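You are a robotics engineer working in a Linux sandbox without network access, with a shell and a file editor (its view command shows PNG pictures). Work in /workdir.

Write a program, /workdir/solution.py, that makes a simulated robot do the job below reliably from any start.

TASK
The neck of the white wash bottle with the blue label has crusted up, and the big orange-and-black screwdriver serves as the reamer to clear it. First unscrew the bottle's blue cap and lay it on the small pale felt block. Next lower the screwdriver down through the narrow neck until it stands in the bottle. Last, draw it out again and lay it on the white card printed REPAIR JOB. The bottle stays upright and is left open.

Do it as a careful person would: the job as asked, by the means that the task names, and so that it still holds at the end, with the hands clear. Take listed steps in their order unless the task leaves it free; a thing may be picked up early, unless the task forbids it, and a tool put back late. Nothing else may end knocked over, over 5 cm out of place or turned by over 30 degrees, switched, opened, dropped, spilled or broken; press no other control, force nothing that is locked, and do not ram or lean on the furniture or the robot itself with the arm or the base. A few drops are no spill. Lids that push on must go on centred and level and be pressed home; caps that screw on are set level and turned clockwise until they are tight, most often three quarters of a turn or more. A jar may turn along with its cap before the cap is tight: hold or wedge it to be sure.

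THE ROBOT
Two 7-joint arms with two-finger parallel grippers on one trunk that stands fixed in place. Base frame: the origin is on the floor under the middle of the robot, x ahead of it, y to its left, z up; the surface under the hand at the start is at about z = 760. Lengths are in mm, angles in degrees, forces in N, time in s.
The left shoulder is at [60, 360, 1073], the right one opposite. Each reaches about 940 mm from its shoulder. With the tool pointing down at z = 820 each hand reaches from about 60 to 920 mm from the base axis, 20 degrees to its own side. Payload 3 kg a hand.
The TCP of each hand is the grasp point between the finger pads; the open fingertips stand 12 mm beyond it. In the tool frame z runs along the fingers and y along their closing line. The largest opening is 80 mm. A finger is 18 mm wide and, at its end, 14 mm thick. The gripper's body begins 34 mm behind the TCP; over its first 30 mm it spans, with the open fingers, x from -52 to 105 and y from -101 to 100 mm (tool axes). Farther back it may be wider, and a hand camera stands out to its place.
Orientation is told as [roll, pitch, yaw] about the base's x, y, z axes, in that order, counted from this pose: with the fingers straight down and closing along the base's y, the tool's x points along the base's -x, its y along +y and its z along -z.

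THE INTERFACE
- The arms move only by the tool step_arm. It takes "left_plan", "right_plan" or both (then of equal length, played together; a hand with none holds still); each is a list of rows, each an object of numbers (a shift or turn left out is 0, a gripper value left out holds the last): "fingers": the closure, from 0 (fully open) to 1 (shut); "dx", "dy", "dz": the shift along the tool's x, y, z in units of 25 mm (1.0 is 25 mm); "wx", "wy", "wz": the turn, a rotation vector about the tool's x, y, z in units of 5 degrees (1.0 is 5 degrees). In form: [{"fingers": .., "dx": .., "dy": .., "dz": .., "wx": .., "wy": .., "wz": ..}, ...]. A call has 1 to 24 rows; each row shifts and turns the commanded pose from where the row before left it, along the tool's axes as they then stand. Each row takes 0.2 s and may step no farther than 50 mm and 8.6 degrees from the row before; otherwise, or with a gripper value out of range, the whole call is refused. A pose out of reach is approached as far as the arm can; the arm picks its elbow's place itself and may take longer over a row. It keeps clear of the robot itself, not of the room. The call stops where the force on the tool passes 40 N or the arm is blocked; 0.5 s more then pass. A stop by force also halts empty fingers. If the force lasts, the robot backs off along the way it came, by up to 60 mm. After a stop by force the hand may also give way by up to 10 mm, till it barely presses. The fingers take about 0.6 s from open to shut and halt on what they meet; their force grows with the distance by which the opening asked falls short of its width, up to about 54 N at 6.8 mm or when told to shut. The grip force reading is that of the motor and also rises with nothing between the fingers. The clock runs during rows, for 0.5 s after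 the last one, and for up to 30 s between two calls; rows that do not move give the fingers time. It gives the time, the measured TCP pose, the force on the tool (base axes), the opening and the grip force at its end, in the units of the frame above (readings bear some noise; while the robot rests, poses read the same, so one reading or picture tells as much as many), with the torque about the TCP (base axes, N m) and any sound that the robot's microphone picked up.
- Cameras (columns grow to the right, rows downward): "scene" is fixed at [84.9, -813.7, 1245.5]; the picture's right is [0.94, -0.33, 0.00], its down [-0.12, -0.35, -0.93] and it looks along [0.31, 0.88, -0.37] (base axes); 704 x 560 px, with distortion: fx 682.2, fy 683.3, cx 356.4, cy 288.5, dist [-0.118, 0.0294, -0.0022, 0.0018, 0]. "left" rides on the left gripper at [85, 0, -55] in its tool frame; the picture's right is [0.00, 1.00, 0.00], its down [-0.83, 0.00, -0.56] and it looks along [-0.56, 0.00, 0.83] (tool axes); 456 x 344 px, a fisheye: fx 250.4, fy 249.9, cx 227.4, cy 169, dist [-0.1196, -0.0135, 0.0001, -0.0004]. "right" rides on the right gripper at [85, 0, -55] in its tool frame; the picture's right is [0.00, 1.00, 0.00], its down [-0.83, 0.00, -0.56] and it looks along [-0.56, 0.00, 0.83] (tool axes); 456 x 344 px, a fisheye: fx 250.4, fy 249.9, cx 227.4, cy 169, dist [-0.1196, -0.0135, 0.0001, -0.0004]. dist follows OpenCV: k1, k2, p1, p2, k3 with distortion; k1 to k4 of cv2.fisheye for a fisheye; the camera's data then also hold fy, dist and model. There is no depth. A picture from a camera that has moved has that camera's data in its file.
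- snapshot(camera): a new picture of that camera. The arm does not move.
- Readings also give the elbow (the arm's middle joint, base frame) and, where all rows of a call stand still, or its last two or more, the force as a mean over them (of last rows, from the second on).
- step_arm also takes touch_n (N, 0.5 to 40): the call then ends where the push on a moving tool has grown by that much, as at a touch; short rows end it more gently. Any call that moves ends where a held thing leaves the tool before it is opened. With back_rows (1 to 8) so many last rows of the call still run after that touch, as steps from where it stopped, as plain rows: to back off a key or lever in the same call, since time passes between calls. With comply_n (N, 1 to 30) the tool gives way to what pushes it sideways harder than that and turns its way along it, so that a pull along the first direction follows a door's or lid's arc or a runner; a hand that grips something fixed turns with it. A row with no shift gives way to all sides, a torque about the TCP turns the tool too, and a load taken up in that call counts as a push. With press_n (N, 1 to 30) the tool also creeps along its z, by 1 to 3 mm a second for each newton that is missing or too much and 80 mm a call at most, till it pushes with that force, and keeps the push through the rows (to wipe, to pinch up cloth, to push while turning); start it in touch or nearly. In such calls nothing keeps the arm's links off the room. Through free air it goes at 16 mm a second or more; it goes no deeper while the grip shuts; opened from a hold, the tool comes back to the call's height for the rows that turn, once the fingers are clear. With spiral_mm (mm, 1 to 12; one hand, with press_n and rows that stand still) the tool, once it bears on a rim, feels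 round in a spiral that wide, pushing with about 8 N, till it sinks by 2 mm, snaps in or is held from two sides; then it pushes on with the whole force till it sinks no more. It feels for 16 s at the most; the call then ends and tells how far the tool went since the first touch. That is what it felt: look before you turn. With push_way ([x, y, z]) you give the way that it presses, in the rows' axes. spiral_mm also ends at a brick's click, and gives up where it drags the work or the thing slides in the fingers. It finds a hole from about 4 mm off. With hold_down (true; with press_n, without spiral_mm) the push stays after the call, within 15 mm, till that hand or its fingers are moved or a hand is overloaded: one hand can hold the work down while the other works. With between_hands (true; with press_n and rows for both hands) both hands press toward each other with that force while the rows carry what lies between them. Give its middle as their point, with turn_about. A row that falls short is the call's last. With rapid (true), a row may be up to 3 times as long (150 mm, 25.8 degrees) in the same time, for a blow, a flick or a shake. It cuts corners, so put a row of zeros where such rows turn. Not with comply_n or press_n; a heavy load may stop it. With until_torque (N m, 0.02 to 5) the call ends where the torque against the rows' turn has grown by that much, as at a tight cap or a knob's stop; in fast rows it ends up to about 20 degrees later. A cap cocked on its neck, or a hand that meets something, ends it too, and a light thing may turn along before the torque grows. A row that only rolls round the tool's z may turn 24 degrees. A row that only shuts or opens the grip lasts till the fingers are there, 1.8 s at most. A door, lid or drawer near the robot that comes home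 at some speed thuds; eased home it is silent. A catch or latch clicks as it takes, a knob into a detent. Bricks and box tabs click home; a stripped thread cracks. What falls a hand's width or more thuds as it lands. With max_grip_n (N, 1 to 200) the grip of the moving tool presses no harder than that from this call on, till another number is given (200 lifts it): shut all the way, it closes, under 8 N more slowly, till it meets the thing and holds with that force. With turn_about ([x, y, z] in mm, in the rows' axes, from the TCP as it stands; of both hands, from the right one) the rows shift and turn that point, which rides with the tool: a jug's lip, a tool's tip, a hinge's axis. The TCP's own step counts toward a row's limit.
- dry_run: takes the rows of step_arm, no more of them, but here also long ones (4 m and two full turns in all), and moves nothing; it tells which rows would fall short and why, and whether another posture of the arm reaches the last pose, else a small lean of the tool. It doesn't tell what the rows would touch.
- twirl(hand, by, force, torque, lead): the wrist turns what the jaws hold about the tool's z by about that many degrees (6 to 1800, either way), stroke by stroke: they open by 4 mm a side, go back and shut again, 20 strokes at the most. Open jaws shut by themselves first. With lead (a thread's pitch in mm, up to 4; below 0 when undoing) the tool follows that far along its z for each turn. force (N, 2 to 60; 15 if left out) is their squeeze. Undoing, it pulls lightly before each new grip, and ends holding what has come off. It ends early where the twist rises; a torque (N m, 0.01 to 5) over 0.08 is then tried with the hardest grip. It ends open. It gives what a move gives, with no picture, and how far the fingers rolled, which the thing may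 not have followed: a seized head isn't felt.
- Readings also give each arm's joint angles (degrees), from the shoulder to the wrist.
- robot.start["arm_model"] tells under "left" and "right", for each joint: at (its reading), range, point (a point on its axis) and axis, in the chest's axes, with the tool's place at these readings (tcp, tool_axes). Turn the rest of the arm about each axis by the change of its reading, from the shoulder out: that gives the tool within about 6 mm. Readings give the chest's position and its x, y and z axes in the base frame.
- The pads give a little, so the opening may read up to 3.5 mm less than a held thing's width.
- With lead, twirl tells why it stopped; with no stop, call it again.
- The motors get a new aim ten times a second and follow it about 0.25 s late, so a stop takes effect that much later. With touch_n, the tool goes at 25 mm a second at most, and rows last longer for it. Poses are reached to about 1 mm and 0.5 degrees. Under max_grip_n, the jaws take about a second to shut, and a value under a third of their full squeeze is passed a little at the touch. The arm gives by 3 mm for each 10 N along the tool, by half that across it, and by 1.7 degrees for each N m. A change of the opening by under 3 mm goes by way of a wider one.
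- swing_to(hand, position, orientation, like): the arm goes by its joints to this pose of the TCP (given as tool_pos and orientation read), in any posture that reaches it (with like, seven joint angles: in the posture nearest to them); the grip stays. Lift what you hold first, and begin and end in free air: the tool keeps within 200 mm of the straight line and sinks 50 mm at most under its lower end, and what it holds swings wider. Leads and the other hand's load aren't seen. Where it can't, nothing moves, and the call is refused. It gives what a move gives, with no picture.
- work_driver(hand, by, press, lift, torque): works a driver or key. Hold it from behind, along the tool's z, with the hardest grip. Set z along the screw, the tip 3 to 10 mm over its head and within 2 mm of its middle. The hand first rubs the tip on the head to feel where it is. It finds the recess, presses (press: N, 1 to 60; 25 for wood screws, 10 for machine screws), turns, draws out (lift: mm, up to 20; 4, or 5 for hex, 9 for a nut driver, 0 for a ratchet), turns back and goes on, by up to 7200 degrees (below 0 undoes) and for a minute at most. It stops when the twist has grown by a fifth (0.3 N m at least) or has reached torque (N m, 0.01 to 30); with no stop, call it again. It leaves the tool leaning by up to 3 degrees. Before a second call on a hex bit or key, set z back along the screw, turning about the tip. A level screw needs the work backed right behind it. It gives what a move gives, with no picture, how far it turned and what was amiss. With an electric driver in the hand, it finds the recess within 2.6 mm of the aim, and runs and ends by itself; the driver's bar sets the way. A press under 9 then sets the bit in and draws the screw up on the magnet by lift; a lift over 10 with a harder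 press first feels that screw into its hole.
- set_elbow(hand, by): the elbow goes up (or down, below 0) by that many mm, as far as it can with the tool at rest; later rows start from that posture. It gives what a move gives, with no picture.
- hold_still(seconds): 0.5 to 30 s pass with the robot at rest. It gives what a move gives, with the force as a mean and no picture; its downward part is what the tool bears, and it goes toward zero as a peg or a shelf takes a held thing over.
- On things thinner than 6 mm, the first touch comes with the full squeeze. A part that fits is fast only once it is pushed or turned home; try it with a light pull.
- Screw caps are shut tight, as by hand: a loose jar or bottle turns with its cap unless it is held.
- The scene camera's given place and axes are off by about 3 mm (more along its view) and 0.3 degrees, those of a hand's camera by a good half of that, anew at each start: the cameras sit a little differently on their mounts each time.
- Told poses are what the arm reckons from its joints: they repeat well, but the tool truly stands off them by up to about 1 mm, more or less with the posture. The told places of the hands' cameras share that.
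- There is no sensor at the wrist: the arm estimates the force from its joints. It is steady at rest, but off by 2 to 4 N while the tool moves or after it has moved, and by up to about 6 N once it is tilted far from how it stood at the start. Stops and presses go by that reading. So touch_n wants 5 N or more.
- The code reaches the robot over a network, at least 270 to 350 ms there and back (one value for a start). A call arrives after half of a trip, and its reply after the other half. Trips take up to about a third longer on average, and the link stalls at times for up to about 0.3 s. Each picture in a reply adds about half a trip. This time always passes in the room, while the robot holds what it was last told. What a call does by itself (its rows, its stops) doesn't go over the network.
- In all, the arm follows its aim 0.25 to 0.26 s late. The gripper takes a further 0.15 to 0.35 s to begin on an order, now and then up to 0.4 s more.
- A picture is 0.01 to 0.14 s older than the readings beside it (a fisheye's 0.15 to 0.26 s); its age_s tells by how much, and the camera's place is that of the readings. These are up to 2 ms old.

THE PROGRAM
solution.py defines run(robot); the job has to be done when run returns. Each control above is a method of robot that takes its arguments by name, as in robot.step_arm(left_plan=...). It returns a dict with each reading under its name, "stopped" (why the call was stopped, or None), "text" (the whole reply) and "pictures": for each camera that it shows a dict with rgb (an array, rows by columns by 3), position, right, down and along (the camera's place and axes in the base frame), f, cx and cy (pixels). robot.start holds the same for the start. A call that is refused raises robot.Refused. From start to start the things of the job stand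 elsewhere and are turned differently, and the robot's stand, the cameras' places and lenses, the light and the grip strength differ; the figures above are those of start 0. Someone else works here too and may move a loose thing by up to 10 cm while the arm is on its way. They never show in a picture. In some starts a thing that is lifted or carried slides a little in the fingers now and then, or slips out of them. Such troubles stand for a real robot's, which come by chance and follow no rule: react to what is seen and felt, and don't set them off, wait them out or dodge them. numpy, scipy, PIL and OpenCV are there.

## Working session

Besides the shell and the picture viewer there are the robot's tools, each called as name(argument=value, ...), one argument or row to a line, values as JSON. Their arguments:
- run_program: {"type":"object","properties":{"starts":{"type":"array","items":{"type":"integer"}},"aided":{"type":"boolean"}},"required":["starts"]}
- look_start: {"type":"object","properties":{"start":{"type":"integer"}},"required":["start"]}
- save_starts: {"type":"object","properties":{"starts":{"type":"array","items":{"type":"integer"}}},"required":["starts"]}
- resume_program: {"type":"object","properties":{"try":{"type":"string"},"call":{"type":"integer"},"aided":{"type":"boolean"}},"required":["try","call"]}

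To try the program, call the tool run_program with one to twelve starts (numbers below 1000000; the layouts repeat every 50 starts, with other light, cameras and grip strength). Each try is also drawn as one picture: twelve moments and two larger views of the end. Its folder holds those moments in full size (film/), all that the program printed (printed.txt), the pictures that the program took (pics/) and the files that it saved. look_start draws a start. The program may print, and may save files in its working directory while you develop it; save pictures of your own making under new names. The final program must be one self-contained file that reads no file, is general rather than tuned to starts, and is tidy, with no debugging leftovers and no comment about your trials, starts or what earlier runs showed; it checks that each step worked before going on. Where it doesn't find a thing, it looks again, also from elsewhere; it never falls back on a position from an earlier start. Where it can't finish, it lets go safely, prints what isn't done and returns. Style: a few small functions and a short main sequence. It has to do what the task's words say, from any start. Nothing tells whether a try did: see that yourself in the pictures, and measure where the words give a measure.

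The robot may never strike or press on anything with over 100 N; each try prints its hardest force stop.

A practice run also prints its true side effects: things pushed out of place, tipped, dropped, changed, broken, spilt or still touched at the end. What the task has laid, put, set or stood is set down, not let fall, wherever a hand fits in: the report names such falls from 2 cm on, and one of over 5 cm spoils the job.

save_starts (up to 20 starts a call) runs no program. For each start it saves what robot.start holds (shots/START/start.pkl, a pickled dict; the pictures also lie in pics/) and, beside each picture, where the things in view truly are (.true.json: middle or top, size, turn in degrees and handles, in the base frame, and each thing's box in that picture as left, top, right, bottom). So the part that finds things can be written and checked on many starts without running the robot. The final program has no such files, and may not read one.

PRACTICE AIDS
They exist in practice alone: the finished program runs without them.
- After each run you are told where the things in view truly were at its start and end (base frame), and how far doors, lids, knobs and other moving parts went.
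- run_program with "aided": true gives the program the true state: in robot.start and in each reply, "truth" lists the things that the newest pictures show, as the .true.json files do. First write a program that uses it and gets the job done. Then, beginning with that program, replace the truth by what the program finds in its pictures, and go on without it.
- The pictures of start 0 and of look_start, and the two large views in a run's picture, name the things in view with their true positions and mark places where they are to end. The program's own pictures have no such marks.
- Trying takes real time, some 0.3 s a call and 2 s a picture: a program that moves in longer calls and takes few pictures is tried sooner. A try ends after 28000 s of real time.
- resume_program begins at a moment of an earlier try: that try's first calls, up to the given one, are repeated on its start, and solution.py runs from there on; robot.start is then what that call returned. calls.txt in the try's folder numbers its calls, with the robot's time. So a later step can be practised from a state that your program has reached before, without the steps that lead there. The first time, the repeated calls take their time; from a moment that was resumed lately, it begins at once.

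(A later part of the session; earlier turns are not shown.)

View /workdir/dev/o1.png

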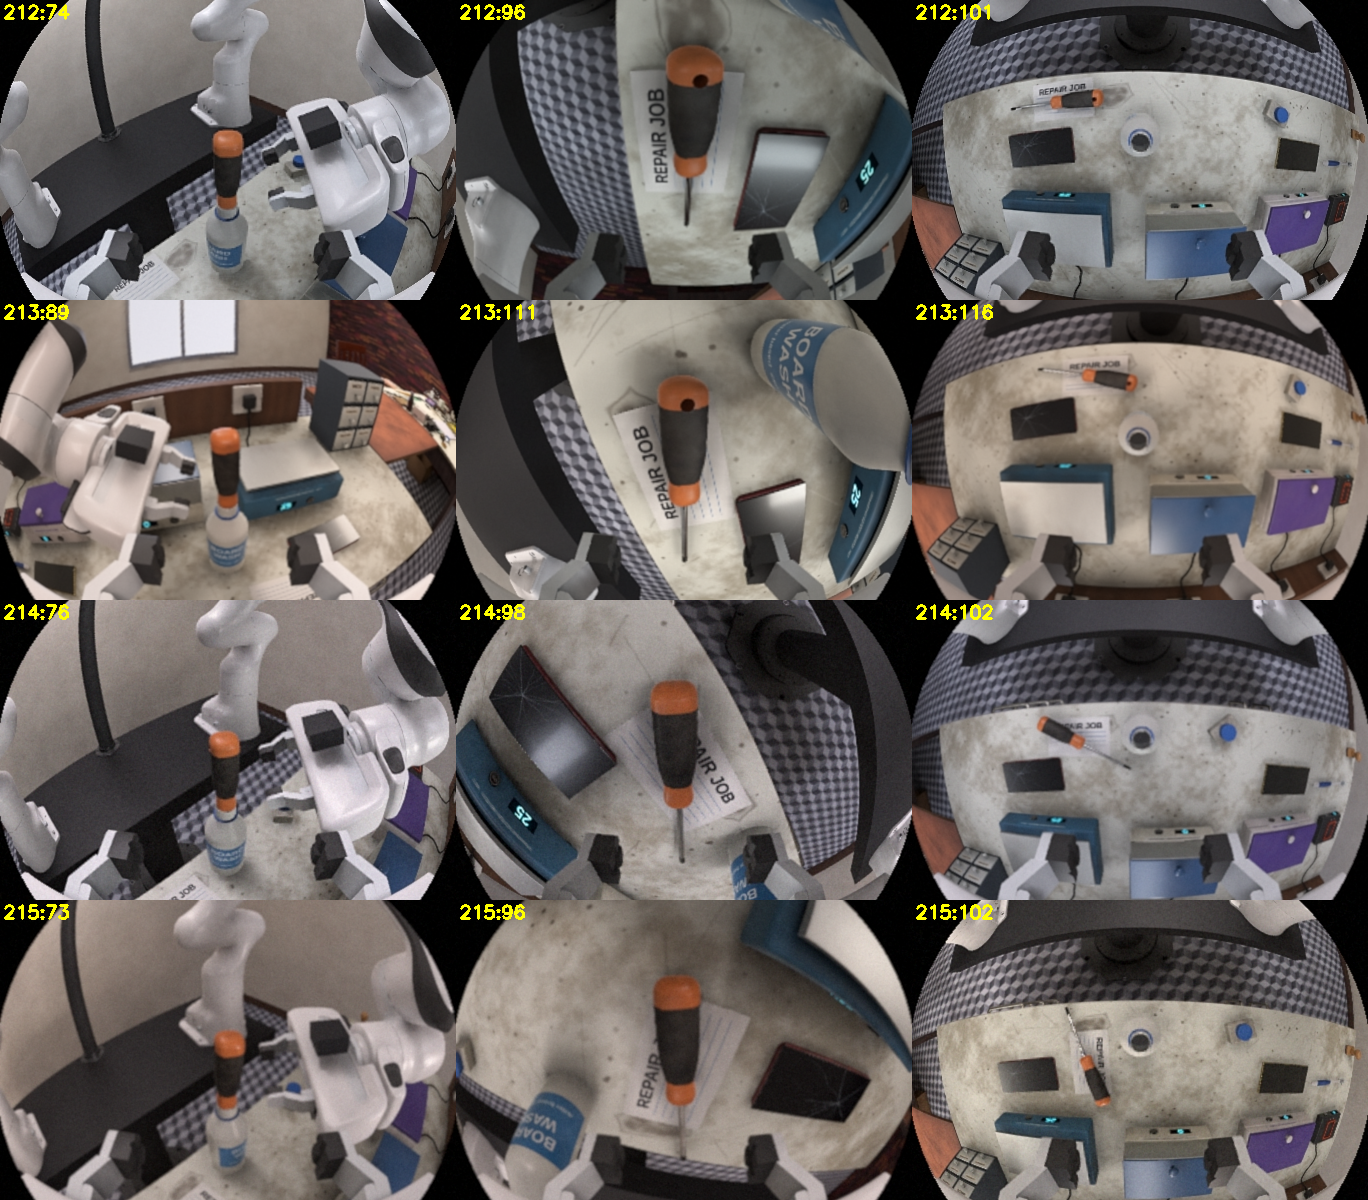

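View /workdir/dev/o2.png

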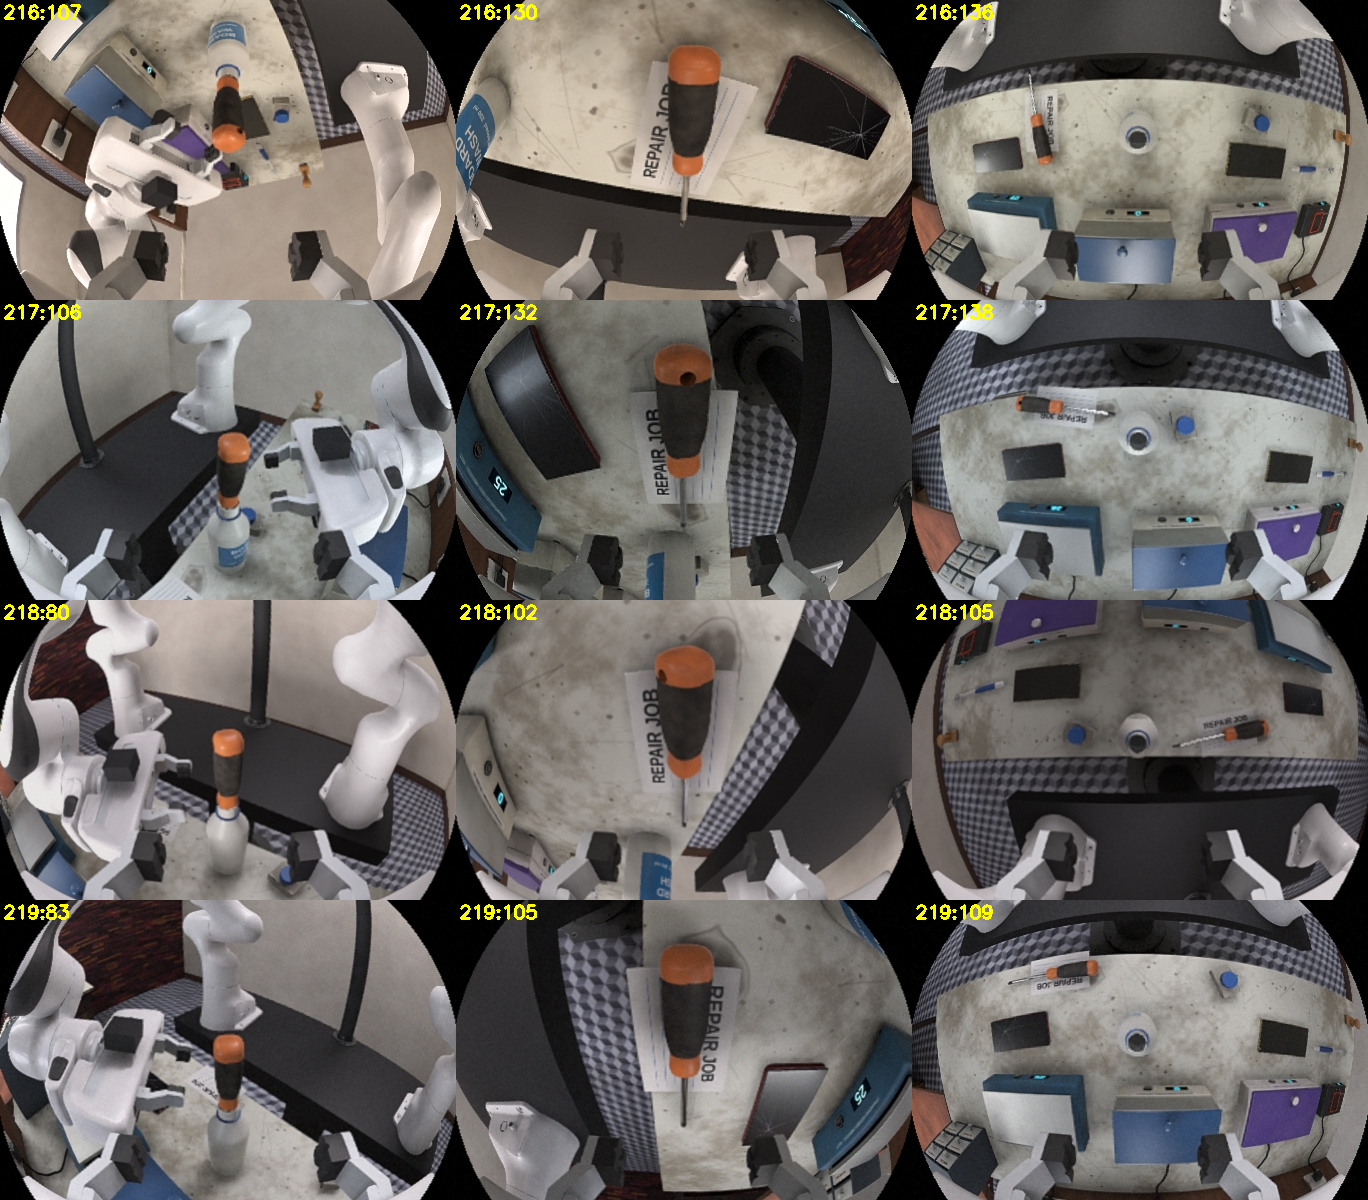

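View /workdir/dev/o3.png

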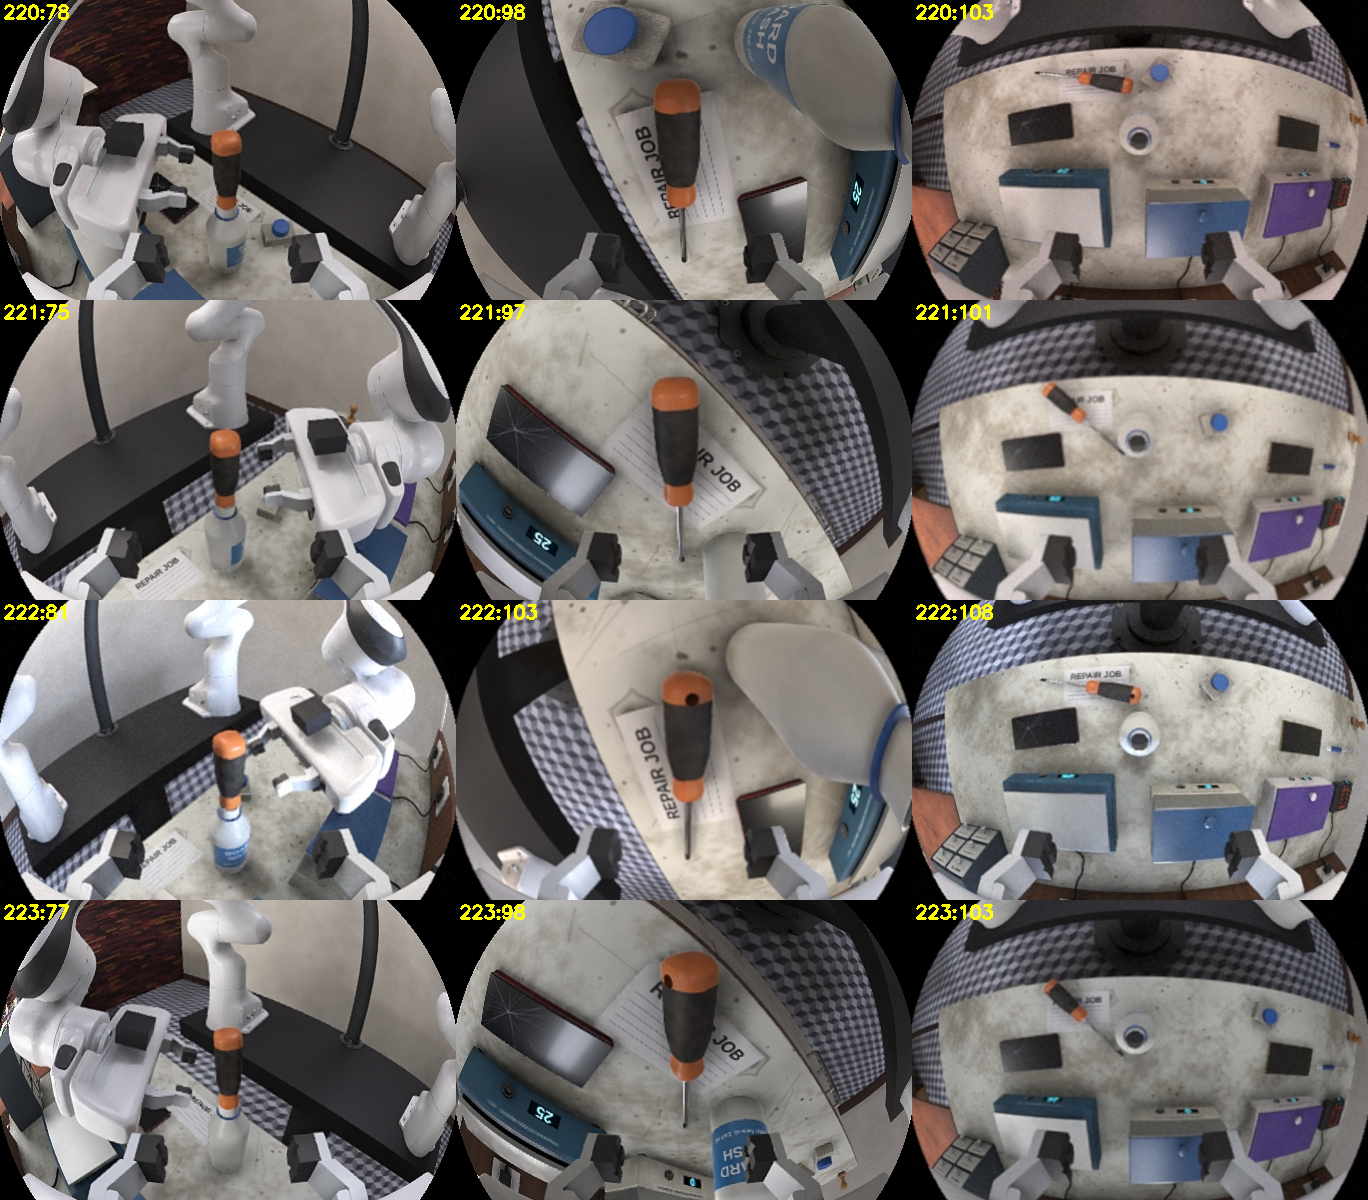

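run_program(
  starts=[224,225,226,239,240,241,242,243,244,245,246,247],
  aided=false,
)

```text
start 224: the program ran to its end; ended at 244 s after 111 calls; force stops 0; side effects: none; picture: runs/043_start224/film.png
truly, at the start (base frame, mm): board wash bottle middle [387.0, -61.0, 839.0], turned -36.0 degrees; felt polishing block middle [327.0, 363.0, 772.0], turned 171.0 degrees; cross screwdriver middle [365.0, 128.0, 775.0], turned -150.0 degrees; wash bottle top [387.0, -61.0, 764.0], turned -36.0 degrees; index card middle [335.0, -170.0, 761.0], turned 90.0 degrees; ultrasonic bath lid middle [579.0, 20.0, 883.0], turned to -0.0 degrees (shut 0.0, open 105.0); curing box lid middle [580.0, 290.0, 836.0], turned to -0.0 degrees (shut 0.0, open 105.0); blue screen heater middle [580.0, -250.0, 800.0], turned 90.0 degrees; blue bottle cap middle [387.0, -61.0, 913.0], turned -36.0 degrees; curing box key middle [516.0, 260.0, 785.0], slid to -0.0 (shut 0.0, open 2.0); screen heater key middle [503.0, -280.0, 788.0], slid to -0.0 (shut 0.0, open 2.0); mics drawer middle [727.0, -494.0, 944.0], slid to 0.0 (shut 0.0, open 95.0); steel ultrasonic bath middle [580.0, 20.0, 820.0], turned 90.0 degrees; white UV curing box middle [580.0, 290.0, 794.0], turned 90.0 degrees; ultrasonic bath key middle [526.0, -10.0, 787.0], slid to -0.0 (shut 0.0, open 2.0); clear glass guard middle [425.0, 300.0, 769.0], turned 87.0 degrees
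truly, at the end (base frame, mm): board wash bottle middle [387.0, -62.0, 839.0], turned -37.0 degrees; felt polishing block middle [327.0, 363.0, 772.0], turned 171.0 degrees; cross screwdriver middle [327.0, -188.0, 775.0], turned -86.0 degrees; wash bottle top [387.0, -62.0, 764.0], turned -37.0 degrees; index card middle [335.0, -170.0, 761.0], turned 90.0 degrees; mics drawer middle [727.0, -494.0, 944.0], slid to 0.0 (shut 0.0, open 95.0); ports drawer middle [727.0, -577.0, 944.0], slid to 0.0 (shut 0.0, open 95.0)
truly, parts that move: ultrasonic bath lid turns from 0 (shut) to 105 (open) degrees: -0 at the start, -0 to -0 on the way, -0 at the end; curing box lid turns from 0 (shut) to 105 (open) degrees: -0 at the start, -0 to -0 on the way, -0 at the end; curing box key slides from 0 (shut) to 2 (open) mm: -0 at the start, -0 to -0 on the way, -0 at the end; screen heater key slides from 0 (shut) to 2 (open) mm: -0 at the start, -0 to -0 on the way, -0 at the end; mics drawer slides from 0 (shut) to 95 (open) mm: 0 at the start, 0 to 0 on the way, 0 at the end; ultrasonic bath key slides from 0 (shut) to 2 (open) mm: -0 at the start, -0 to -0 on the way, -0 at the end; battery charger key slides from 0 (shut) to 2 (open) mm: -0 at the start, -0 to -0 on the way, -0 at the end; ports drawer slides from 0 (shut) to 95 (open) mm: 0 at the start, 0 to 0 on the way, 0 at the end
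Done.

start 225: the program ran to its end; ended at 220 s after 101 calls; force stops 0; side effects: none; picture: runs/043_start225/film.png
truly, at the start (base frame, mm): board wash bottle middle [390.0, 83.0, 839.0], turned 31.0 degrees; felt polishing block middle [352.0, 248.0, 772.0], turned -105.0 degrees; cross screwdriver middle [493.0, 131.0, 775.0], turned -88.0 degrees; wash bottle top [390.0, 83.0, 764.0], turned 31.0 degrees; index card middle [383.0, -46.0, 761.0], turned 33.0 degrees; curing box lid middle [630.0, 340.0, 836.0], turned to -0.0 degrees (shut 0.0, open 105.0); ultrasonic bath lid middle [629.0, 70.0, 883.0], turned to -0.0 degrees (shut 0.0, open 105.0); white UV curing box middle [630.0, 340.0, 794.0], turned 90.0 degrees; curing box key middle [566.0, 310.0, 785.0], slid to -0.0 (shut 0.0, open 2.0); blue screen heater middle [630.0, -200.0, 800.0], turned 90.0 degrees; blue bottle cap middle [390.0, 83.0, 913.0], turned 31.0 degrees; battery charger key middle [583.0, 550.0, 782.0], slid to -0.0 (shut 0.0, open 2.0); clear glass guard middle [475.0, 350.0, 769.0], turned 87.0 degrees; gold phone middle [475.0, 350.0, 764.0], turned 87.0 degrees; screen heater key middle [553.0, -230.0, 788.0], slid to -0.0 (shut 0.0, open 2.0); toothbrush middle [490.0, 550.0, 768.0], turned 90.0 degrees
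truly, at the end (base frame, mm): board wash bottle middle [392.0, 82.0, 839.0], turned 34.0 degrees; felt polishing block middle [352.0, 248.0, 772.0], turned -105.0 degrees; cross screwdriver middle [401.0, -43.0, 774.0], turned 32.0 degrees; wash bottle top [392.0, 82.0, 764.0], turned 34.0 degrees; index card middle [383.0, -46.0, 761.0], turned 33.0 degrees; mics drawer middle [777.0, -444.0, 944.0], slid to 0.0 (shut 0.0, open 95.0)
truly, parts that move: curing box lid turns from 0 (shut) to 105 (open) degrees: -0 at the start, -0 to -0 on the way, -0 at the end; ultrasonic bath lid turns from 0 (shut) to 105 (open) degrees: -0 at the start, -0 to -0 on the way, -0 at the end; curing box key slides from 0 (shut) to 2 (open) mm: -0 at the start, -0 to -0 on the way, -0 at the end; battery charger key slides from 0 (shut) to 2 (open) mm: -0 at the start, -0 to -0 on the way, -0 at the end; screen heater key slides from 0 (shut) to 2 (open) mm: -0 at the start, -0 to -0 on the way, -0 at the end; ultrasonic bath key slides from 0 (shut) to 2 (open) mm: -0 at the start, -0 to -0 on the way, -0 at the end; mics drawer slides from 0 (shut) to 95 (open) mm: 0 at the start, 0 to 0 on the way, 0 at the end; top bench drawer slides from 0 (shut) to 360 (open) mm: 0 at the start, 0 to 0 on the way, 0 at the end
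Done.

start 226: the program ran to its end; ended at 277 s after 137 calls; force stops 0; side effects: none; picture: runs/043_start226/film.png
truly, at the start (base frame, mm): board wash bottle middle [493.0, -88.0, 839.0], turned 42.0 degrees; felt polishing block middle [345.0, 156.0, 772.0], turned 46.0 degrees; cross screwdriver middle [493.0, 137.0, 775.0], turned 84.0 degrees; wash bottle top [493.0, -88.0, 764.0], turned 42.0 degrees; index card middle [378.0, 23.0, 761.0], turned 77.0 degrees; blue bottle cap middle [493.0, -88.0, 913.0], turned 42.0 degrees; ultrasonic bath lid middle [629.0, 70.0, 883.0], turned to -0.0 degrees (shut 0.0, open 105.0); blue screen heater middle [630.0, -200.0, 800.0], turned 90.0 degrees; mics drawer middle [777.0, -443.0, 944.0], slid to 0.0 (shut 0.0, open 95.0); curing box lid middle [630.0, 340.0, 836.0], turned to -0.0 degrees (shut 0.0, open 105.0); cracked screen middle [465.0, -230.0, 768.0], turned 94.0 degrees; red broken phone middle [465.0, -230.0, 763.0], turned 94.0 degrees; steel ultrasonic bath middle [630.0, 70.0, 820.0], turned 90.0 degrees; curing box key middle [566.0, 310.0, 785.0], slid to -0.0 (shut 0.0, open 2.0); cameras drawer middle [777.0, -443.0, 866.0], slid to 0.0 (shut 0.0, open 95.0); white UV curing box middle [630.0, 340.0, 794.0], turned 90.0 degrees
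truly, at the end (base frame, mm): board wash bottle middle [494.0, -88.0, 839.0], turned 45.0 degrees; felt polishing block middle [345.0, 156.0, 772.0], turned 46.0 degrees; cross screwdriver middle [388.0, 37.0, 774.0], turned 74.0 degrees; wash bottle top [494.0, -88.0, 764.0], turned 45.0 degrees; index card middle [378.0, 23.0, 761.0], turned 77.0 degrees; mics drawer middle [777.0, -443.0, 944.0], slid to 0.0 (shut 0.0, open 95.0)
truly, parts that move: ultrasonic bath lid turns from 0 (shut) to 105 (open) degrees: -0 at the start, -0 to -0 on the way, -0 at the end; mics drawer slides from 0 (shut) to 95 (open) mm: 0 at the start, 0 to 0 on the way, 0 at the end; curing box lid turns from 0 (shut) to 105 (open) degrees: -0 at the start, -0 to -0 on the way, -0 at the end; curing box key slides from 0 (shut) to 2 (open) mm: -0 at the start, -0 to -0 on the way, -0 at the end; cameras drawer slides from 0 (shut) to 95 (open) mm: 0 at the start, 0 to 0 on the way, 0 at the end; ultrasonic bath key slides from 0 (shut) to 2 (open) mm: -0 at the start, -0 to -0 on the way, -0 at the end; screen heater key slides from 0 (shut) to 2 (open) mm: -0 at the start, -0 to -0 on the way, -0 at the end; ports drawer slides from 0 (shut) to 95 (open) mm: 0 at the start, 0 to 0 on the way, 0 at the end
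While trying to stand the screwdriver in the bottle: a thing is in the hand's way.
Done.

start 239: the program ran to its end; ended at 317 s after 137 calls; force stops 0; side effects: none; picture: runs/043_start239/film.png
truly, at the start (base frame, mm): board wash bottle middle [366.0, -6.0, 839.0], turned 158.0 degrees; felt polishing block middle [410.0, 179.0, 772.0], turned 89.0 degrees; cross screwdriver middle [282.0, 67.0, 775.0], turned 90.0 degrees; wash bottle top [366.0, -6.0, 764.0], turned 158.0 degrees; index card middle [335.0, -120.0, 761.0], turned 90.0 degrees; mics drawer middle [727.0, -444.0, 944.0], slid to 0.0 (shut 0.0, open 95.0); cameras drawer middle [727.0, -444.0, 866.0], slid to 0.0 (shut 0.0, open 95.0); ports drawer middle [727.0, -527.0, 944.0], slid to 0.0 (shut 0.0, open 95.0); curing box lid middle [580.0, 340.0, 836.0], turned to -0.0 degrees (shut 0.0, open 105.0); blue screen heater middle [580.0, -200.0, 800.0], turned 90.0 degrees; blue screen heater plug middle [823.0, -200.0, 860.0], turned -90.0 degrees; grey spares cabinet middle [732.0, -485.0, 880.0], turned 90.0 degrees; ultrasonic bath lid middle [579.0, 70.0, 883.0], turned to -0.0 degrees (shut 0.0, open 105.0); speakers drawer middle [727.0, -527.0, 866.0], slid to 0.0 (shut 0.0, open 95.0); white UV curing box middle [580.0, 340.0, 794.0], turned 90.0 degrees; blue screen heater cord middle [749.0, -192.0, 775.0]
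truly, at the end (base frame, mm): board wash bottle middle [364.0, -3.0, 839.0], turned 164.0 degrees; felt polishing block middle [410.0, 179.0, 772.0], turned 89.0 degrees; cross screwdriver middle [326.0, -132.0, 775.0], turned -132.0 degrees; wash bottle top [364.0, -3.0, 764.0], turned 164.0 degrees; index card middle [335.0, -120.0, 761.0], turned 90.0 degrees; mics drawer middle [727.0, -444.0, 944.0], slid to 0.0 (shut 0.0, open 95.0); ports drawer middle [727.0, -527.0, 944.0], slid to 0.0 (shut 0.0, open 95.0)
truly, parts that move: mics drawer slides from 0 (shut) to 95 (open) mm: 0 at the start, 0 to 0 on the way, 0 at the end; cameras drawer slides from 0 (shut) to 95 (open) mm: 0 at the start, 0 to 0 on the way, 0 at the end; ports drawer slides from 0 (shut) to 95 (open) mm: 0 at the start, 0 to 0 on the way, 0 at the end; curing box lid turns from 0 (shut) to 105 (open) degrees: -0 at the start, -0 to -0 on the way, -0 at the end; ultrasonic bath lid turns from 0 (shut) to 105 (open) degrees: -0 at the start, -0 to -0 on the way, -0 at the end; speakers drawer slides from 0 (shut) to 95 (open) mm: 0 at the start, 0 to 0 on the way, 0 at the end; curing box key slides from 0 (shut) to 2 (open) mm: -0 at the start, -0 to -0 on the way, -0 at the end; battery charger key slides from 0 (shut) to 2 (open) mm: -0 at the start, -0 to -0 on the way, -0 at the end
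While trying to stand the screwdriver in the bottle: the driver slipped out of the right hand.
Done.

start 240: the program ran to its end; ended at 293 s after 130 calls; force stops 0; side effects: none; picture: runs/043_start240/film.png
truly, at the start (base frame, mm): board wash bottle middle [424.0, -156.0, 839.0], turned 3.0 degrees; felt polishing block middle [300.0, 81.0, 772.0], turned 89.0 degrees; cross screwdriver middle [414.0, 88.0, 775.0], turned -129.0 degrees; wash bottle top [424.0, -156.0, 764.0], turned 3.0 degrees; index card middle [335.0, -170.0, 761.0], turned 90.0 degrees; blue bottle cap middle [424.0, -156.0, 913.0], turned 3.0 degrees; ultrasonic bath lid middle [579.0, 20.0, 883.0], turned to -0.0 degrees (shut 0.0, open 105.0); screen heater key middle [504.0, -280.0, 788.0], slid to -0.0 (shut 0.0, open 2.0); cracked screen middle [415.0, -280.0, 768.0], turned 94.0 degrees; ultrasonic bath key middle [526.0, -10.0, 787.0], slid to -0.0 (shut 0.0, open 2.0); red broken phone middle [415.0, -280.0, 763.0], turned 94.0 degrees; steel ultrasonic bath middle [580.0, 20.0, 820.0], turned 90.0 degrees; blue screen heater middle [580.0, -250.0, 800.0], turned 90.0 degrees; curing box key middle [516.0, 260.0, 785.0], slid to -0.0 (shut 0.0, open 2.0); curing box lid middle [580.0, 290.0, 836.0], turned to -0.0 degrees (shut 0.0, open 105.0); mics drawer middle [727.0, -493.0, 944.0], slid to 0.0 (shut 0.0, open 95.0)
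truly, at the end (base frame, mm): board wash bottle middle [423.0, -155.0, 839.0], turned 8.0 degrees; felt polishing block middle [300.0, 81.0, 772.0], turned 89.0 degrees; cross screwdriver middle [349.0, -158.0, 775.0], turned 48.0 degrees; wash bottle top [423.0, -155.0, 764.0], turned 8.0 degrees; index card middle [335.0, -170.0, 761.0], turned 90.0 degrees; mics drawer middle [727.0, -493.0, 944.0], slid to 0.0 (shut 0.0, open 95.0); ports drawer middle [727.0, -576.0, 944.0], slid to 0.0 (shut 0.0, open 95.0)
truly, parts that move: ultrasonic bath lid turns from 0 (shut) to 105 (open) degrees: -0 at the start, -0 to -0 on the way, -0 at the end; screen heater key slides from 0 (shut) to 2 (open) mm: -0 at the start, -0 to -0 on the way, -0 at the end; ultrasonic bath key slides from 0 (shut) to 2 (open) mm: -0 at the start, -0 to -0 on the way, -0 at the end; curing box key slides from 0 (shut) to 2 (open) mm: -0 at the start, -0 to -0 on the way, -0 at the end; curing box lid turns from 0 (shut) to 105 (open) degrees: -0 at the start, -0 to -0 on the way, -0 at the end; mics drawer slides from 0 (shut) to 95 (open) mm: 0 at the start, 0 to 0 on the way, 0 at the end; battery charger key slides from 0 (shut) to 2 (open) mm: -0 at the start, -0 to -0 on the way, -0 at the end; ports drawer slides from 0 (shut) to 95 (open) mm: 0 at the start, 0 to 0 on the way, 0 at the end
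While trying to stand the screwdriver in the bottle: the driver slipped out of the right hand.
Done.

start 241: the program ran to its end; ended at 272 s after 125 calls; force stops 0; side effects: none; picture: runs/043_start241/film.png
truly, at the start (base frame, mm): board wash bottle middle [394.0, -9.0, 839.0], turned 100.0 degrees; felt polishing block middle [286.0, 423.0, 772.0], turned 173.0 degrees; cross screwdriver middle [361.0, 157.0, 775.0], turned 95.0 degrees; wash bottle top [394.0, -9.0, 764.0], turned 100.0 degrees; index card middle [285.0, -120.0, 761.0], turned 90.0 degrees; mics drawer middle [677.0, -443.0, 944.0], slid to 0.0 (shut 0.0, open 95.0); blue screen heater plug middle [773.0, -200.0, 860.0], turned -90.0 degrees; cameras drawer middle [677.0, -443.0, 866.0], slid to 0.0 (shut 0.0, open 95.0); ports drawer middle [677.0, -526.0, 944.0], slid to 0.0 (shut 0.0, open 95.0); curing box lid middle [530.0, 340.0, 836.0], turned to -0.0 degrees (shut 0.0, open 105.0); white UV curing box plug middle [773.0, 340.0, 860.0], turned -90.0 degrees; blue screen heater middle [530.0, -200.0, 800.0], turned 90.0 degrees; grey spares cabinet middle [682.0, -485.0, 880.0], turned 90.0 degrees; ultrasonic bath lid middle [529.0, 70.0, 883.0], turned to -0.0 degrees (shut 0.0, open 105.0); blue screen heater cord middle [699.0, -191.0, 775.0]; speakers drawer middle [677.0, -526.0, 866.0], slid to 0.0 (shut 0.0, open 95.0)
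truly, at the end (base frame, mm): board wash bottle middle [394.0, -10.0, 839.0], turned 104.0 degrees; felt polishing block middle [287.0, 423.0, 772.0], turned 173.0 degrees; cross screwdriver middle [270.0, -137.0, 777.0], turned -104.0 degrees; wash bottle top [394.0, -10.0, 764.0], turned 104.0 degrees; index card middle [285.0, -120.0, 761.0], turned 90.0 degrees; mics drawer middle [677.0, -443.0, 944.0], slid to 0.0 (shut 0.0, open 95.0); ports drawer middle [677.0, -526.0, 944.0], slid to 0.0 (shut 0.0, open 95.0)
truly, parts that move: mics drawer slides from 0 (shut) to 95 (open) mm: 0 at the start, 0 to 0 on the way, 0 at the end; cameras drawer slides from 0 (shut) to 95 (open) mm: 0 at the start, 0 to 0 on the way, 0 at the end; ports drawer slides from 0 (shut) to 95 (open) mm: 0 at the start, 0 to 0 on the way, 0 at the end; curing box lid turns from 0 (shut) to 105 (open) degrees: -0 at the start, -0 to -0 on the way, -0 at the end; ultrasonic bath lid turns from 0 (shut) to 105 (open) degrees: -0 at the start, -0 to -0 on the way, -0 at the end; speakers drawer slides from 0 (shut) to 95 (open) mm: 0 at the start, 0 to 0 on the way, 0 at the end; curing box key slides from 0 (shut) to 2 (open) mm: -0 at the start, -0 to -0 on the way, -0 at the end; battery charger key slides from 0 (shut) to 2 (open) mm: -0 at the start, -0 to -0 on the way, -0 at the end
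While trying to stand the screwdriver in the bottle: the driver slipped out of the left hand.
Done.

start 242: the program ran to its end; ended at 226 s after 103 calls; force stops 0; side effects: none; picture: runs/043_start242/film.png
truly, at the start (base frame, mm): board wash bottle middle [316.0, 35.0, 839.0], turned 10.0 degrees; felt polishing block middle [303.0, 355.0, 772.0], turned -58.0 degrees; cross screwdriver middle [434.0, 137.0, 775.0], turned 89.0 degrees; wash bottle top [316.0, 35.0, 764.0], turned 10.0 degrees; index card middle [354.0, -98.0, 761.0], turned 178.0 degrees; curing box lid middle [580.0, 340.0, 836.0], turned to -0.0 degrees (shut 0.0, open 105.0); white UV curing box plug middle [823.0, 340.0, 860.0], turned -90.0 degrees; white UV curing box middle [580.0, 340.0, 794.0], turned 90.0 degrees; ultrasonic bath lid middle [579.0, 70.0, 883.0], turned to -0.0 degrees (shut 0.0, open 105.0); curing box key middle [516.0, 310.0, 785.0], slid to -0.0 (shut 0.0, open 2.0); blue bottle cap middle [316.0, 35.0, 913.0], turned 10.0 degrees; white UV curing box cord middle [744.0, 349.0, 774.0]; blue screen heater middle [580.0, -200.0, 800.0], turned 90.0 degrees; screen heater key middle [503.0, -230.0, 788.0], slid to -0.0 (shut 0.0, open 2.0); clear glass guard middle [425.0, 350.0, 769.0], turned 87.0 degrees; steel ultrasonic bath middle [580.0, 70.0, 820.0], turned 90.0 degrees
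truly, at the end (base frame, mm): board wash bottle middle [315.0, 36.0, 839.0], turned 10.0 degrees; felt polishing block middle [303.0, 355.0, 772.0], turned -58.0 degrees; cross screwdriver middle [367.0, -85.0, 775.0], turned 32.0 degrees; wash bottle top [315.0, 36.0, 764.0], turned 10.0 degrees; index card middle [354.0, -98.0, 761.0], turned 178.0 degrees; mics drawer middle [727.0, -444.0, 944.0], slid to 0.0 (shut 0.0, open 95.0); ports drawer middle [727.0, -527.0, 944.0], slid to 0.0 (shut 0.0, open 95.0)
truly, parts that move: curing box lid turns from 0 (shut) to 105 (open) degrees: -0 at the start, -0 to -0 on the way, -0 at the end; ultrasonic bath lid turns from 0 (shut) to 105 (open) degrees: -0 at the start, -0 to -0 on the way, -0 at the end; curing box key slides from 0 (shut) to 2 (open) mm: -0 at the start, -0 to -0 on the way, -0 at the end; screen heater key slides from 0 (shut) to 2 (open) mm: -0 at the start, -0 to -0 on the way, -0 at the end; ultrasonic bath key slides from 0 (shut) to 2 (open) mm: -0 at the start, -0 to -0 on the way, -0 at the end; mics drawer slides from 0 (shut) to 95 (open) mm: 0 at the start, 0 to 0 on the way, 0 at the end; ports drawer slides from 0 (shut) to 95 (open) mm: 0 at the start, 0 to 0 on the way, 0 at the end; battery charger key slides from 0 (shut) to 2 (open) mm: -0 at the start, -0 to -0 on the way, -0 at the end
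Done.

start 243: the program ran to its end; ended at 254 s after 106 calls; force stops 0; side effects: none; picture: runs/043_start243/film.png
truly, at the start (base frame, mm): board wash bottle middle [475.0, 21.0, 839.0], turned 26.0 degrees; felt polishing block middle [353.0, 457.0, 772.0], turned 39.0 degrees; cross screwdriver middle [388.0, 163.0, 775.0], turned -33.0 degrees; wash bottle top [475.0, 21.0, 764.0], turned 26.0 degrees; index card middle [385.0, -70.0, 761.0], turned 90.0 degrees; mics drawer middle [777.0, -393.0, 944.0], slid to 0.0 (shut 0.0, open 95.0); ultrasonic bath lid middle [629.0, 120.0, 883.0], turned to -0.0 degrees (shut 0.0, open 105.0); curing box lid middle [630.0, 390.0, 836.0], turned to -0.0 degrees (shut 0.0, open 105.0); ports drawer middle [777.0, -476.0, 944.0], slid to 0.0 (shut 0.0, open 95.0); blue screen heater middle [630.0, -150.0, 800.0], turned 90.0 degrees; cameras drawer middle [777.0, -393.0, 866.0], slid to 0.0 (shut 0.0, open 95.0); blue bottle cap middle [475.0, 21.0, 913.0], turned 26.0 degrees; curing box key middle [566.0, 360.0, 785.0], slid to -0.0 (shut 0.0, open 2.0); grey spares cabinet middle [782.0, -435.0, 880.0], turned 90.0 degrees; white UV curing box middle [630.0, 390.0, 794.0], turned 90.0 degrees; steel ultrasonic bath middle [630.0, 120.0, 820.0], turned 90.0 degrees
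truly, at the end (base frame, mm): board wash bottle middle [474.0, 21.0, 839.0], turned 25.0 degrees; felt polishing block middle [353.0, 457.0, 772.0], turned 39.0 degrees; cross screwdriver middle [377.0, -48.0, 770.0], turned 75.0 degrees; wash bottle top [474.0, 21.0, 764.0], turned 25.0 degrees; index card middle [385.0, -70.0, 761.0], turned 90.0 degrees; ports drawer middle [777.0, -476.0, 944.0], slid to 0.0 (shut 0.0, open 95.0)
truly, parts that move: mics drawer slides from 0 (shut) to 95 (open) mm: 0 at the start, 0 to 0 on the way, 0 at the end; ultrasonic bath lid turns from 0 (shut) to 105 (open) degrees: -0 at the start, -0 to -0 on the way, -0 at the end; curing box lid turns from 0 (shut) to 105 (open) degrees: -0 at the start, -0 to -0 on the way, -0 at the end; ports drawer slides from 0 (shut) to 95 (open) mm: 0 at the start, 0 to 0 on the way, 0 at the end; cameras drawer slides from 0 (shut) to 95 (open) mm: 0 at the start, 0 to 0 on the way, 0 at the end; curing box key slides from 0 (shut) to 2 (open) mm: -0 at the start, -0 to -0 on the way, -0 at the end; ultrasonic bath key slides from 0 (shut) to 2 (open) mm: -0 at the start, -0 to -0 on the way, -0 at the end; battery charger key slides from 0 (shut) to 2 (open) mm: -0 at the start, -0 to -0 on the way, -0 at the end
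Done.

start 244: the program ran to its end; ended at 237 s after 112 calls; force stops 0; side effects: none; picture: runs/043_start244/film.png
truly, at the start (base frame, mm): board wash bottle middle [390.0, 174.0, 839.0], turned 11.0 degrees; felt polishing block middle [413.0, 75.0, 772.0], turned -107.0 degrees; cross screwdriver middle [470.0, 100.0, 775.0], turned 90.0 degrees; wash bottle top [390.0, 174.0, 764.0], turned 11.0 degrees; index card middle [455.0, -83.0, 761.0], turned -89.0 degrees; curing box lid middle [630.0, 290.0, 836.0], turned to -0.0 degrees (shut 0.0, open 105.0); ultrasonic bath lid middle [629.0, 20.0, 883.0], turned to -0.0 degrees (shut 0.0, open 105.0); toothbrush middle [490.0, 500.0, 768.0], turned 90.0 degrees; black battery charger middle [630.0, 530.0, 782.0], turned 90.0 degrees; blue bottle cap middle [390.0, 174.0, 913.0], turned 11.0 degrees; white UV curing box middle [630.0, 290.0, 794.0], turned 90.0 degrees; clear glass guard middle [475.0, 300.0, 769.0], turned 87.0 degrees; gold phone middle [475.0, 300.0, 764.0], turned 87.0 degrees; blue screen heater middle [630.0, -250.0, 800.0], turned 90.0 degrees; blue screen heater plug middle [873.0, -250.0, 860.0], turned -90.0 degrees; rubber stamp middle [390.0, 610.0, 799.0], turned 90.0 degrees
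truly, at the end (base frame, mm): board wash bottle middle [389.0, 173.0, 839.0], turned 15.0 degrees; felt polishing block middle [412.0, 76.0, 772.0], turned -105.0 degrees; cross screwdriver middle [471.0, -88.0, 770.0], turned 70.0 degrees; wash bottle top [389.0, 173.0, 764.0], turned 15.0 degrees; index card middle [459.0, -98.0, 761.0], turned -82.0 degrees; mics drawer middle [777.0, -493.0, 944.0], slid to 0.0 (shut 0.0, open 95.0)
truly, parts that move: curing box lid turns from 0 (shut) to 105 (open) degrees: -0 at the start, -0 to -0 on the way, -0 at the end; ultrasonic bath lid turns from 0 (shut) to 105 (open) degrees: -0 at the start, -0 to -0 on the way, -0 at the end; ultrasonic bath key slides from 0 (shut) to 2 (open) mm: -0 at the start, -0 to -0 on the way, -0 at the end; mics drawer slides from 0 (shut) to 95 (open) mm: 0 at the start, 0 to 0 on the way, 0 at the end; curing box key slides from 0 (shut) to 2 (open) mm: -0 at the start, -0 to -0 on the way, -0 at the end; battery charger key slides from 0 (shut) to 2 (open) mm: -0 at the start, -0 to -0 on the way, -0 at the end; cameras drawer slides from 0 (shut) to 95 (open) mm: 0 at the start, 0 to 0 on the way, 0 at the end; screen heater key slides from 0 (shut) to 2 (open) mm: -0 at the start, -0 to -0 on the way, -0 at the end
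While trying to stand the screwdriver in the bottle: the driver slipped out of the left hand.
While trying to draw the screwdriver out and lay it on the card: a thing has moved.
Done.

start 245: the program ran to its end; ended at 244 s after 103 calls; force stops 0; side effects: none; picture: runs/043_start245/film.png
truly, at the start (base frame, mm): board wash bottle middle [345.0, -23.0, 839.0], turned -52.0 degrees; felt polishing block middle [350.0, 88.0, 772.0], turned 74.0 degrees; cross screwdriver middle [420.0, 100.0, 775.0], turned 90.0 degrees; wash bottle top [345.0, -23.0, 764.0], turned -52.0 degrees; index card middle [354.0, -147.0, 761.0], turned 175.0 degrees; curing box lid middle [580.0, 290.0, 836.0], turned to -0.0 degrees (shut 0.0, open 105.0); ultrasonic bath lid middle [579.0, 20.0, 883.0], turned to -0.0 degrees (shut 0.0, open 105.0); curing box key middle [516.0, 260.0, 785.0], slid to -0.0 (shut 0.0, open 2.0); blue bottle cap middle [345.0, -23.0, 913.0], turned -52.0 degrees; blue screen heater middle [580.0, -250.0, 800.0], turned 90.0 degrees; white UV curing box middle [580.0, 290.0, 794.0], turned 90.0 degrees; clear glass guard middle [425.0, 300.0, 769.0], turned 87.0 degrees; gold phone middle [425.0, 300.0, 764.0], turned 87.0 degrees; screen heater key middle [503.0, -280.0, 788.0], slid to -0.0 (shut 0.0, open 2.0); steel ultrasonic bath middle [580.0, 20.0, 820.0], turned 90.0 degrees; ultrasonic bath key middle [526.0, -10.0, 787.0], slid to -0.0 (shut 0.0, open 2.0)
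truly, at the end (base frame, mm): board wash bottle middle [345.0, -22.0, 839.0], turned -51.0 degrees; felt polishing block middle [350.0, 88.0, 772.0], turned 73.0 degrees; cross screwdriver middle [369.0, -144.0, 778.0], turned 10.0 degrees; wash bottle top [345.0, -22.0, 764.0], turned -51.0 degrees; index card middle [354.0, -147.0, 761.0], turned 175.0 degrees; mics drawer middle [727.0, -494.0, 944.0], slid to 0.0 (shut 0.0, open 95.0); ports drawer middle [727.0, -577.0, 944.0], slid to 0.0 (shut 0.0, open 95.0)
truly, parts that move: curing box lid turns from 0 (shut) to 105 (open) degrees: -0 at the start, -0 to -0 on the way, -0 at the end; ultrasonic bath lid turns from 0 (shut) to 105 (open) degrees: -0 at the start, -0 to -0 on the way, -0 at the end; curing box key slides from 0 (shut) to 2 (open) mm: -0 at the start, -0 to -0 on the way, -0 at the end; screen heater key slides from 0 (shut) to 2 (open) mm: -0 at the start, -0 to -0 on the way, -0 at the end; ultrasonic bath key slides from 0 (shut) to 2 (open) mm: -0 at the start, -0 to -0 on the way, -0 at the end; mics drawer slides from 0 (shut) to 95 (open) mm: 0 at the start, 0 to 0 on the way, 0 at the end; battery charger key slides from 0 (shut) to 2 (open) mm: -0 at the start, -0 to -0 on the way, -0 at the end; ports drawer slides from 0 (shut) to 95 (open) mm: 0 at the start, 0 to 0 on the way, 0 at the end
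Done.

start 246: the program ran to its end; ended at 247 s after 119 calls; force stops 0; side effects: none; picture: runs/043_start246/film.png
truly, at the start (base frame, mm): board wash bottle middle [317.0, -89.0, 839.0], turned -132.0 degrees; felt polishing block middle [340.0, 288.0, 772.0], turned 112.0 degrees; cross screwdriver middle [420.0, 150.0, 775.0], turned 90.0 degrees; wash bottle top [317.0, -89.0, 764.0], turned -132.0 degrees; index card middle [311.0, 26.0, 761.0], turned 85.0 degrees; ultrasonic bath lid middle [579.0, 70.0, 883.0], turned to -0.0 degrees (shut 0.0, open 105.0); curing box lid middle [580.0, 340.0, 836.0], turned to -0.0 degrees (shut 0.0, open 105.0); blue bottle cap middle [317.0, -89.0, 913.0], turned -132.0 degrees; white UV curing box plug middle [823.0, 340.0, 860.0], turned -90.0 degrees; blue screen heater middle [580.0, -200.0, 800.0], turned 90.0 degrees; steel ultrasonic bath plug middle [823.0, 70.0, 860.0], turned -90.0 degrees; screen heater key middle [503.0, -230.0, 788.0], slid to -0.0 (shut 0.0, open 2.0); white UV curing box middle [580.0, 340.0, 794.0], turned 90.0 degrees; mics drawer middle [727.0, -444.0, 944.0], slid to 0.0 (shut 0.0, open 95.0); steel ultrasonic bath middle [580.0, 70.0, 820.0], turned 90.0 degrees; curing box key middle [516.0, 310.0, 785.0], slid to -0.0 (shut 0.0, open 2.0)
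truly, at the end (base frame, mm): board wash bottle middle [319.0, -89.0, 839.0], turned -132.0 degrees; felt polishing block middle [340.0, 288.0, 772.0], turned 112.0 degrees; cross screwdriver middle [309.0, 6.0, 775.0], turned -109.0 degrees; wash bottle top [319.0, -89.0, 764.0], turned -132.0 degrees; index card middle [311.0, 26.0, 761.0], turned 85.0 degrees; mics drawer middle [727.0, -444.0, 944.0], slid to 0.0 (shut 0.0, open 95.0); ports drawer middle [727.0, -527.0, 944.0], slid to 0.0 (shut 0.0, open 95.0)
truly, parts that move: ultrasonic bath lid turns from 0 (shut) to 105 (open) degrees: -0 at the start, -0 to -0 on the way, -0 at the end; curing box lid turns from 0 (shut) to 105 (open) degrees: -0 at the start, -0 to -0 on the way, -0 at the end; screen heater key slides from 0 (shut) to 2 (open) mm: -0 at the start, -0 to -0 on the way, -0 at the end; mics drawer slides from 0 (shut) to 95 (open) mm: 0 at the start, 0 to 0 on the way, 0 at the end; curing box key slides from 0 (shut) to 2 (open) mm: -0 at the start, -0 to -0 on the way, -0 at the end; ultrasonic bath key slides from 0 (shut) to 2 (open) mm: -0 at the start, -0 to -0 on the way, -0 at the end; ports drawer slides from 0 (shut) to 95 (open) mm: 0 at the start, 0 to 0 on the way, 0 at the end; battery charger key slides from 0 (shut) to 2 (open) mm: -0 at the start, -0 to -0 on the way, -0 at the end
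While trying to stand the screwdriver in the bottle: the left hand did not get its grip.
Done.

start 247: the program ran to its end; ended at 292 s after 135 calls; force stops 0; side effects: none; picture: runs/043_start247/film.png
truly, at the start (base frame, mm): board wash bottle middle [324.0, 216.0, 839.0], turned 166.0 degrees; felt polishing block middle [305.0, 39.0, 772.0], turned -94.0 degrees; cross screwdriver middle [433.0, 96.0, 775.0], turned -114.0 degrees; wash bottle top [324.0, 216.0, 764.0], turned 166.0 degrees; index card middle [335.0, -120.0, 761.0], turned 90.0 degrees; ultrasonic bath lid middle [579.0, 70.0, 883.0], turned to -0.0 degrees (shut 0.0, open 105.0); curing box lid middle [580.0, 340.0, 836.0], turned to -0.0 degrees (shut 0.0, open 105.0); blue bottle cap middle [324.0, 216.0, 913.0], turned 166.0 degrees; steel ultrasonic bath middle [580.0, 70.0, 820.0], turned 90.0 degrees; steel ultrasonic bath plug middle [823.0, 70.0, 860.0], turned -90.0 degrees; ultrasonic bath key middle [526.0, 40.0, 787.0], slid to -0.0 (shut 0.0, open 2.0); clear glass guard middle [425.0, 350.0, 769.0], turned 87.0 degrees; white UV curing box middle [580.0, 340.0, 794.0], turned 90.0 degrees; gold phone middle [425.0, 350.0, 764.0], turned 87.0 degrees; battery charger key middle [533.0, 550.0, 782.0], slid to -0.0 (shut 0.0, open 2.0); blue screen heater middle [580.0, -200.0, 800.0], turned 90.0 degrees
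truly, at the end (base frame, mm): board wash bottle middle [325.0, 216.0, 839.0], turned 166.0 degrees; felt polishing block middle [305.0, 39.0, 772.0], turned -94.0 degrees; cross screwdriver middle [336.0, -137.0, 778.0], turned -91.0 degrees; wash bottle top [325.0, 216.0, 764.0], turned 166.0 degrees; index card middle [335.0, -120.0, 761.0], turned 90.0 degrees; mics drawer middle [727.0, -444.0, 944.0], slid to 0.0 (shut 0.0, open 95.0); ports drawer middle [727.0, -527.0, 944.0], slid to 0.0 (shut 0.0, open 95.0)
truly, parts that move: ultrasonic bath lid turns from 0 (shut) to 105 (open) degrees: -0 at the start, -0 to -0 on the way, -0 at the end; curing box lid turns from 0 (shut) to 105 (open) degrees: -0 at the start, -0 to -0 on the way, -0 at the end; ultrasonic bath key slides from 0 (shut) to 2 (open) mm: -0 at the start, -0 to -0 on the way, -0 at the end; battery charger key slides from 0 (shut) to 2 (open) mm: -0 at the start, -0 to -0 on the way, -0 at the end; mics drawer slides from 0 (shut) to 95 (open) mm: 0 at the start, 0 to 0 on the way, 0 at the end; ports drawer slides from 0 (shut) to 95 (open) mm: 0 at the start, 0 to 0 on the way, 0 at the end; curing box key slides from 0 (shut) to 2 (open) mm: -0 at the start, -0 to -0 on the way, -0 at the end; right cupboard door turns from 0 (shut) to 100 (open) degrees: 0 at the start, 0 to 0 on the way, 0 at the end
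While trying to stand the screwdriver in the bottle: the left hand did not get its grip.
Done.
```

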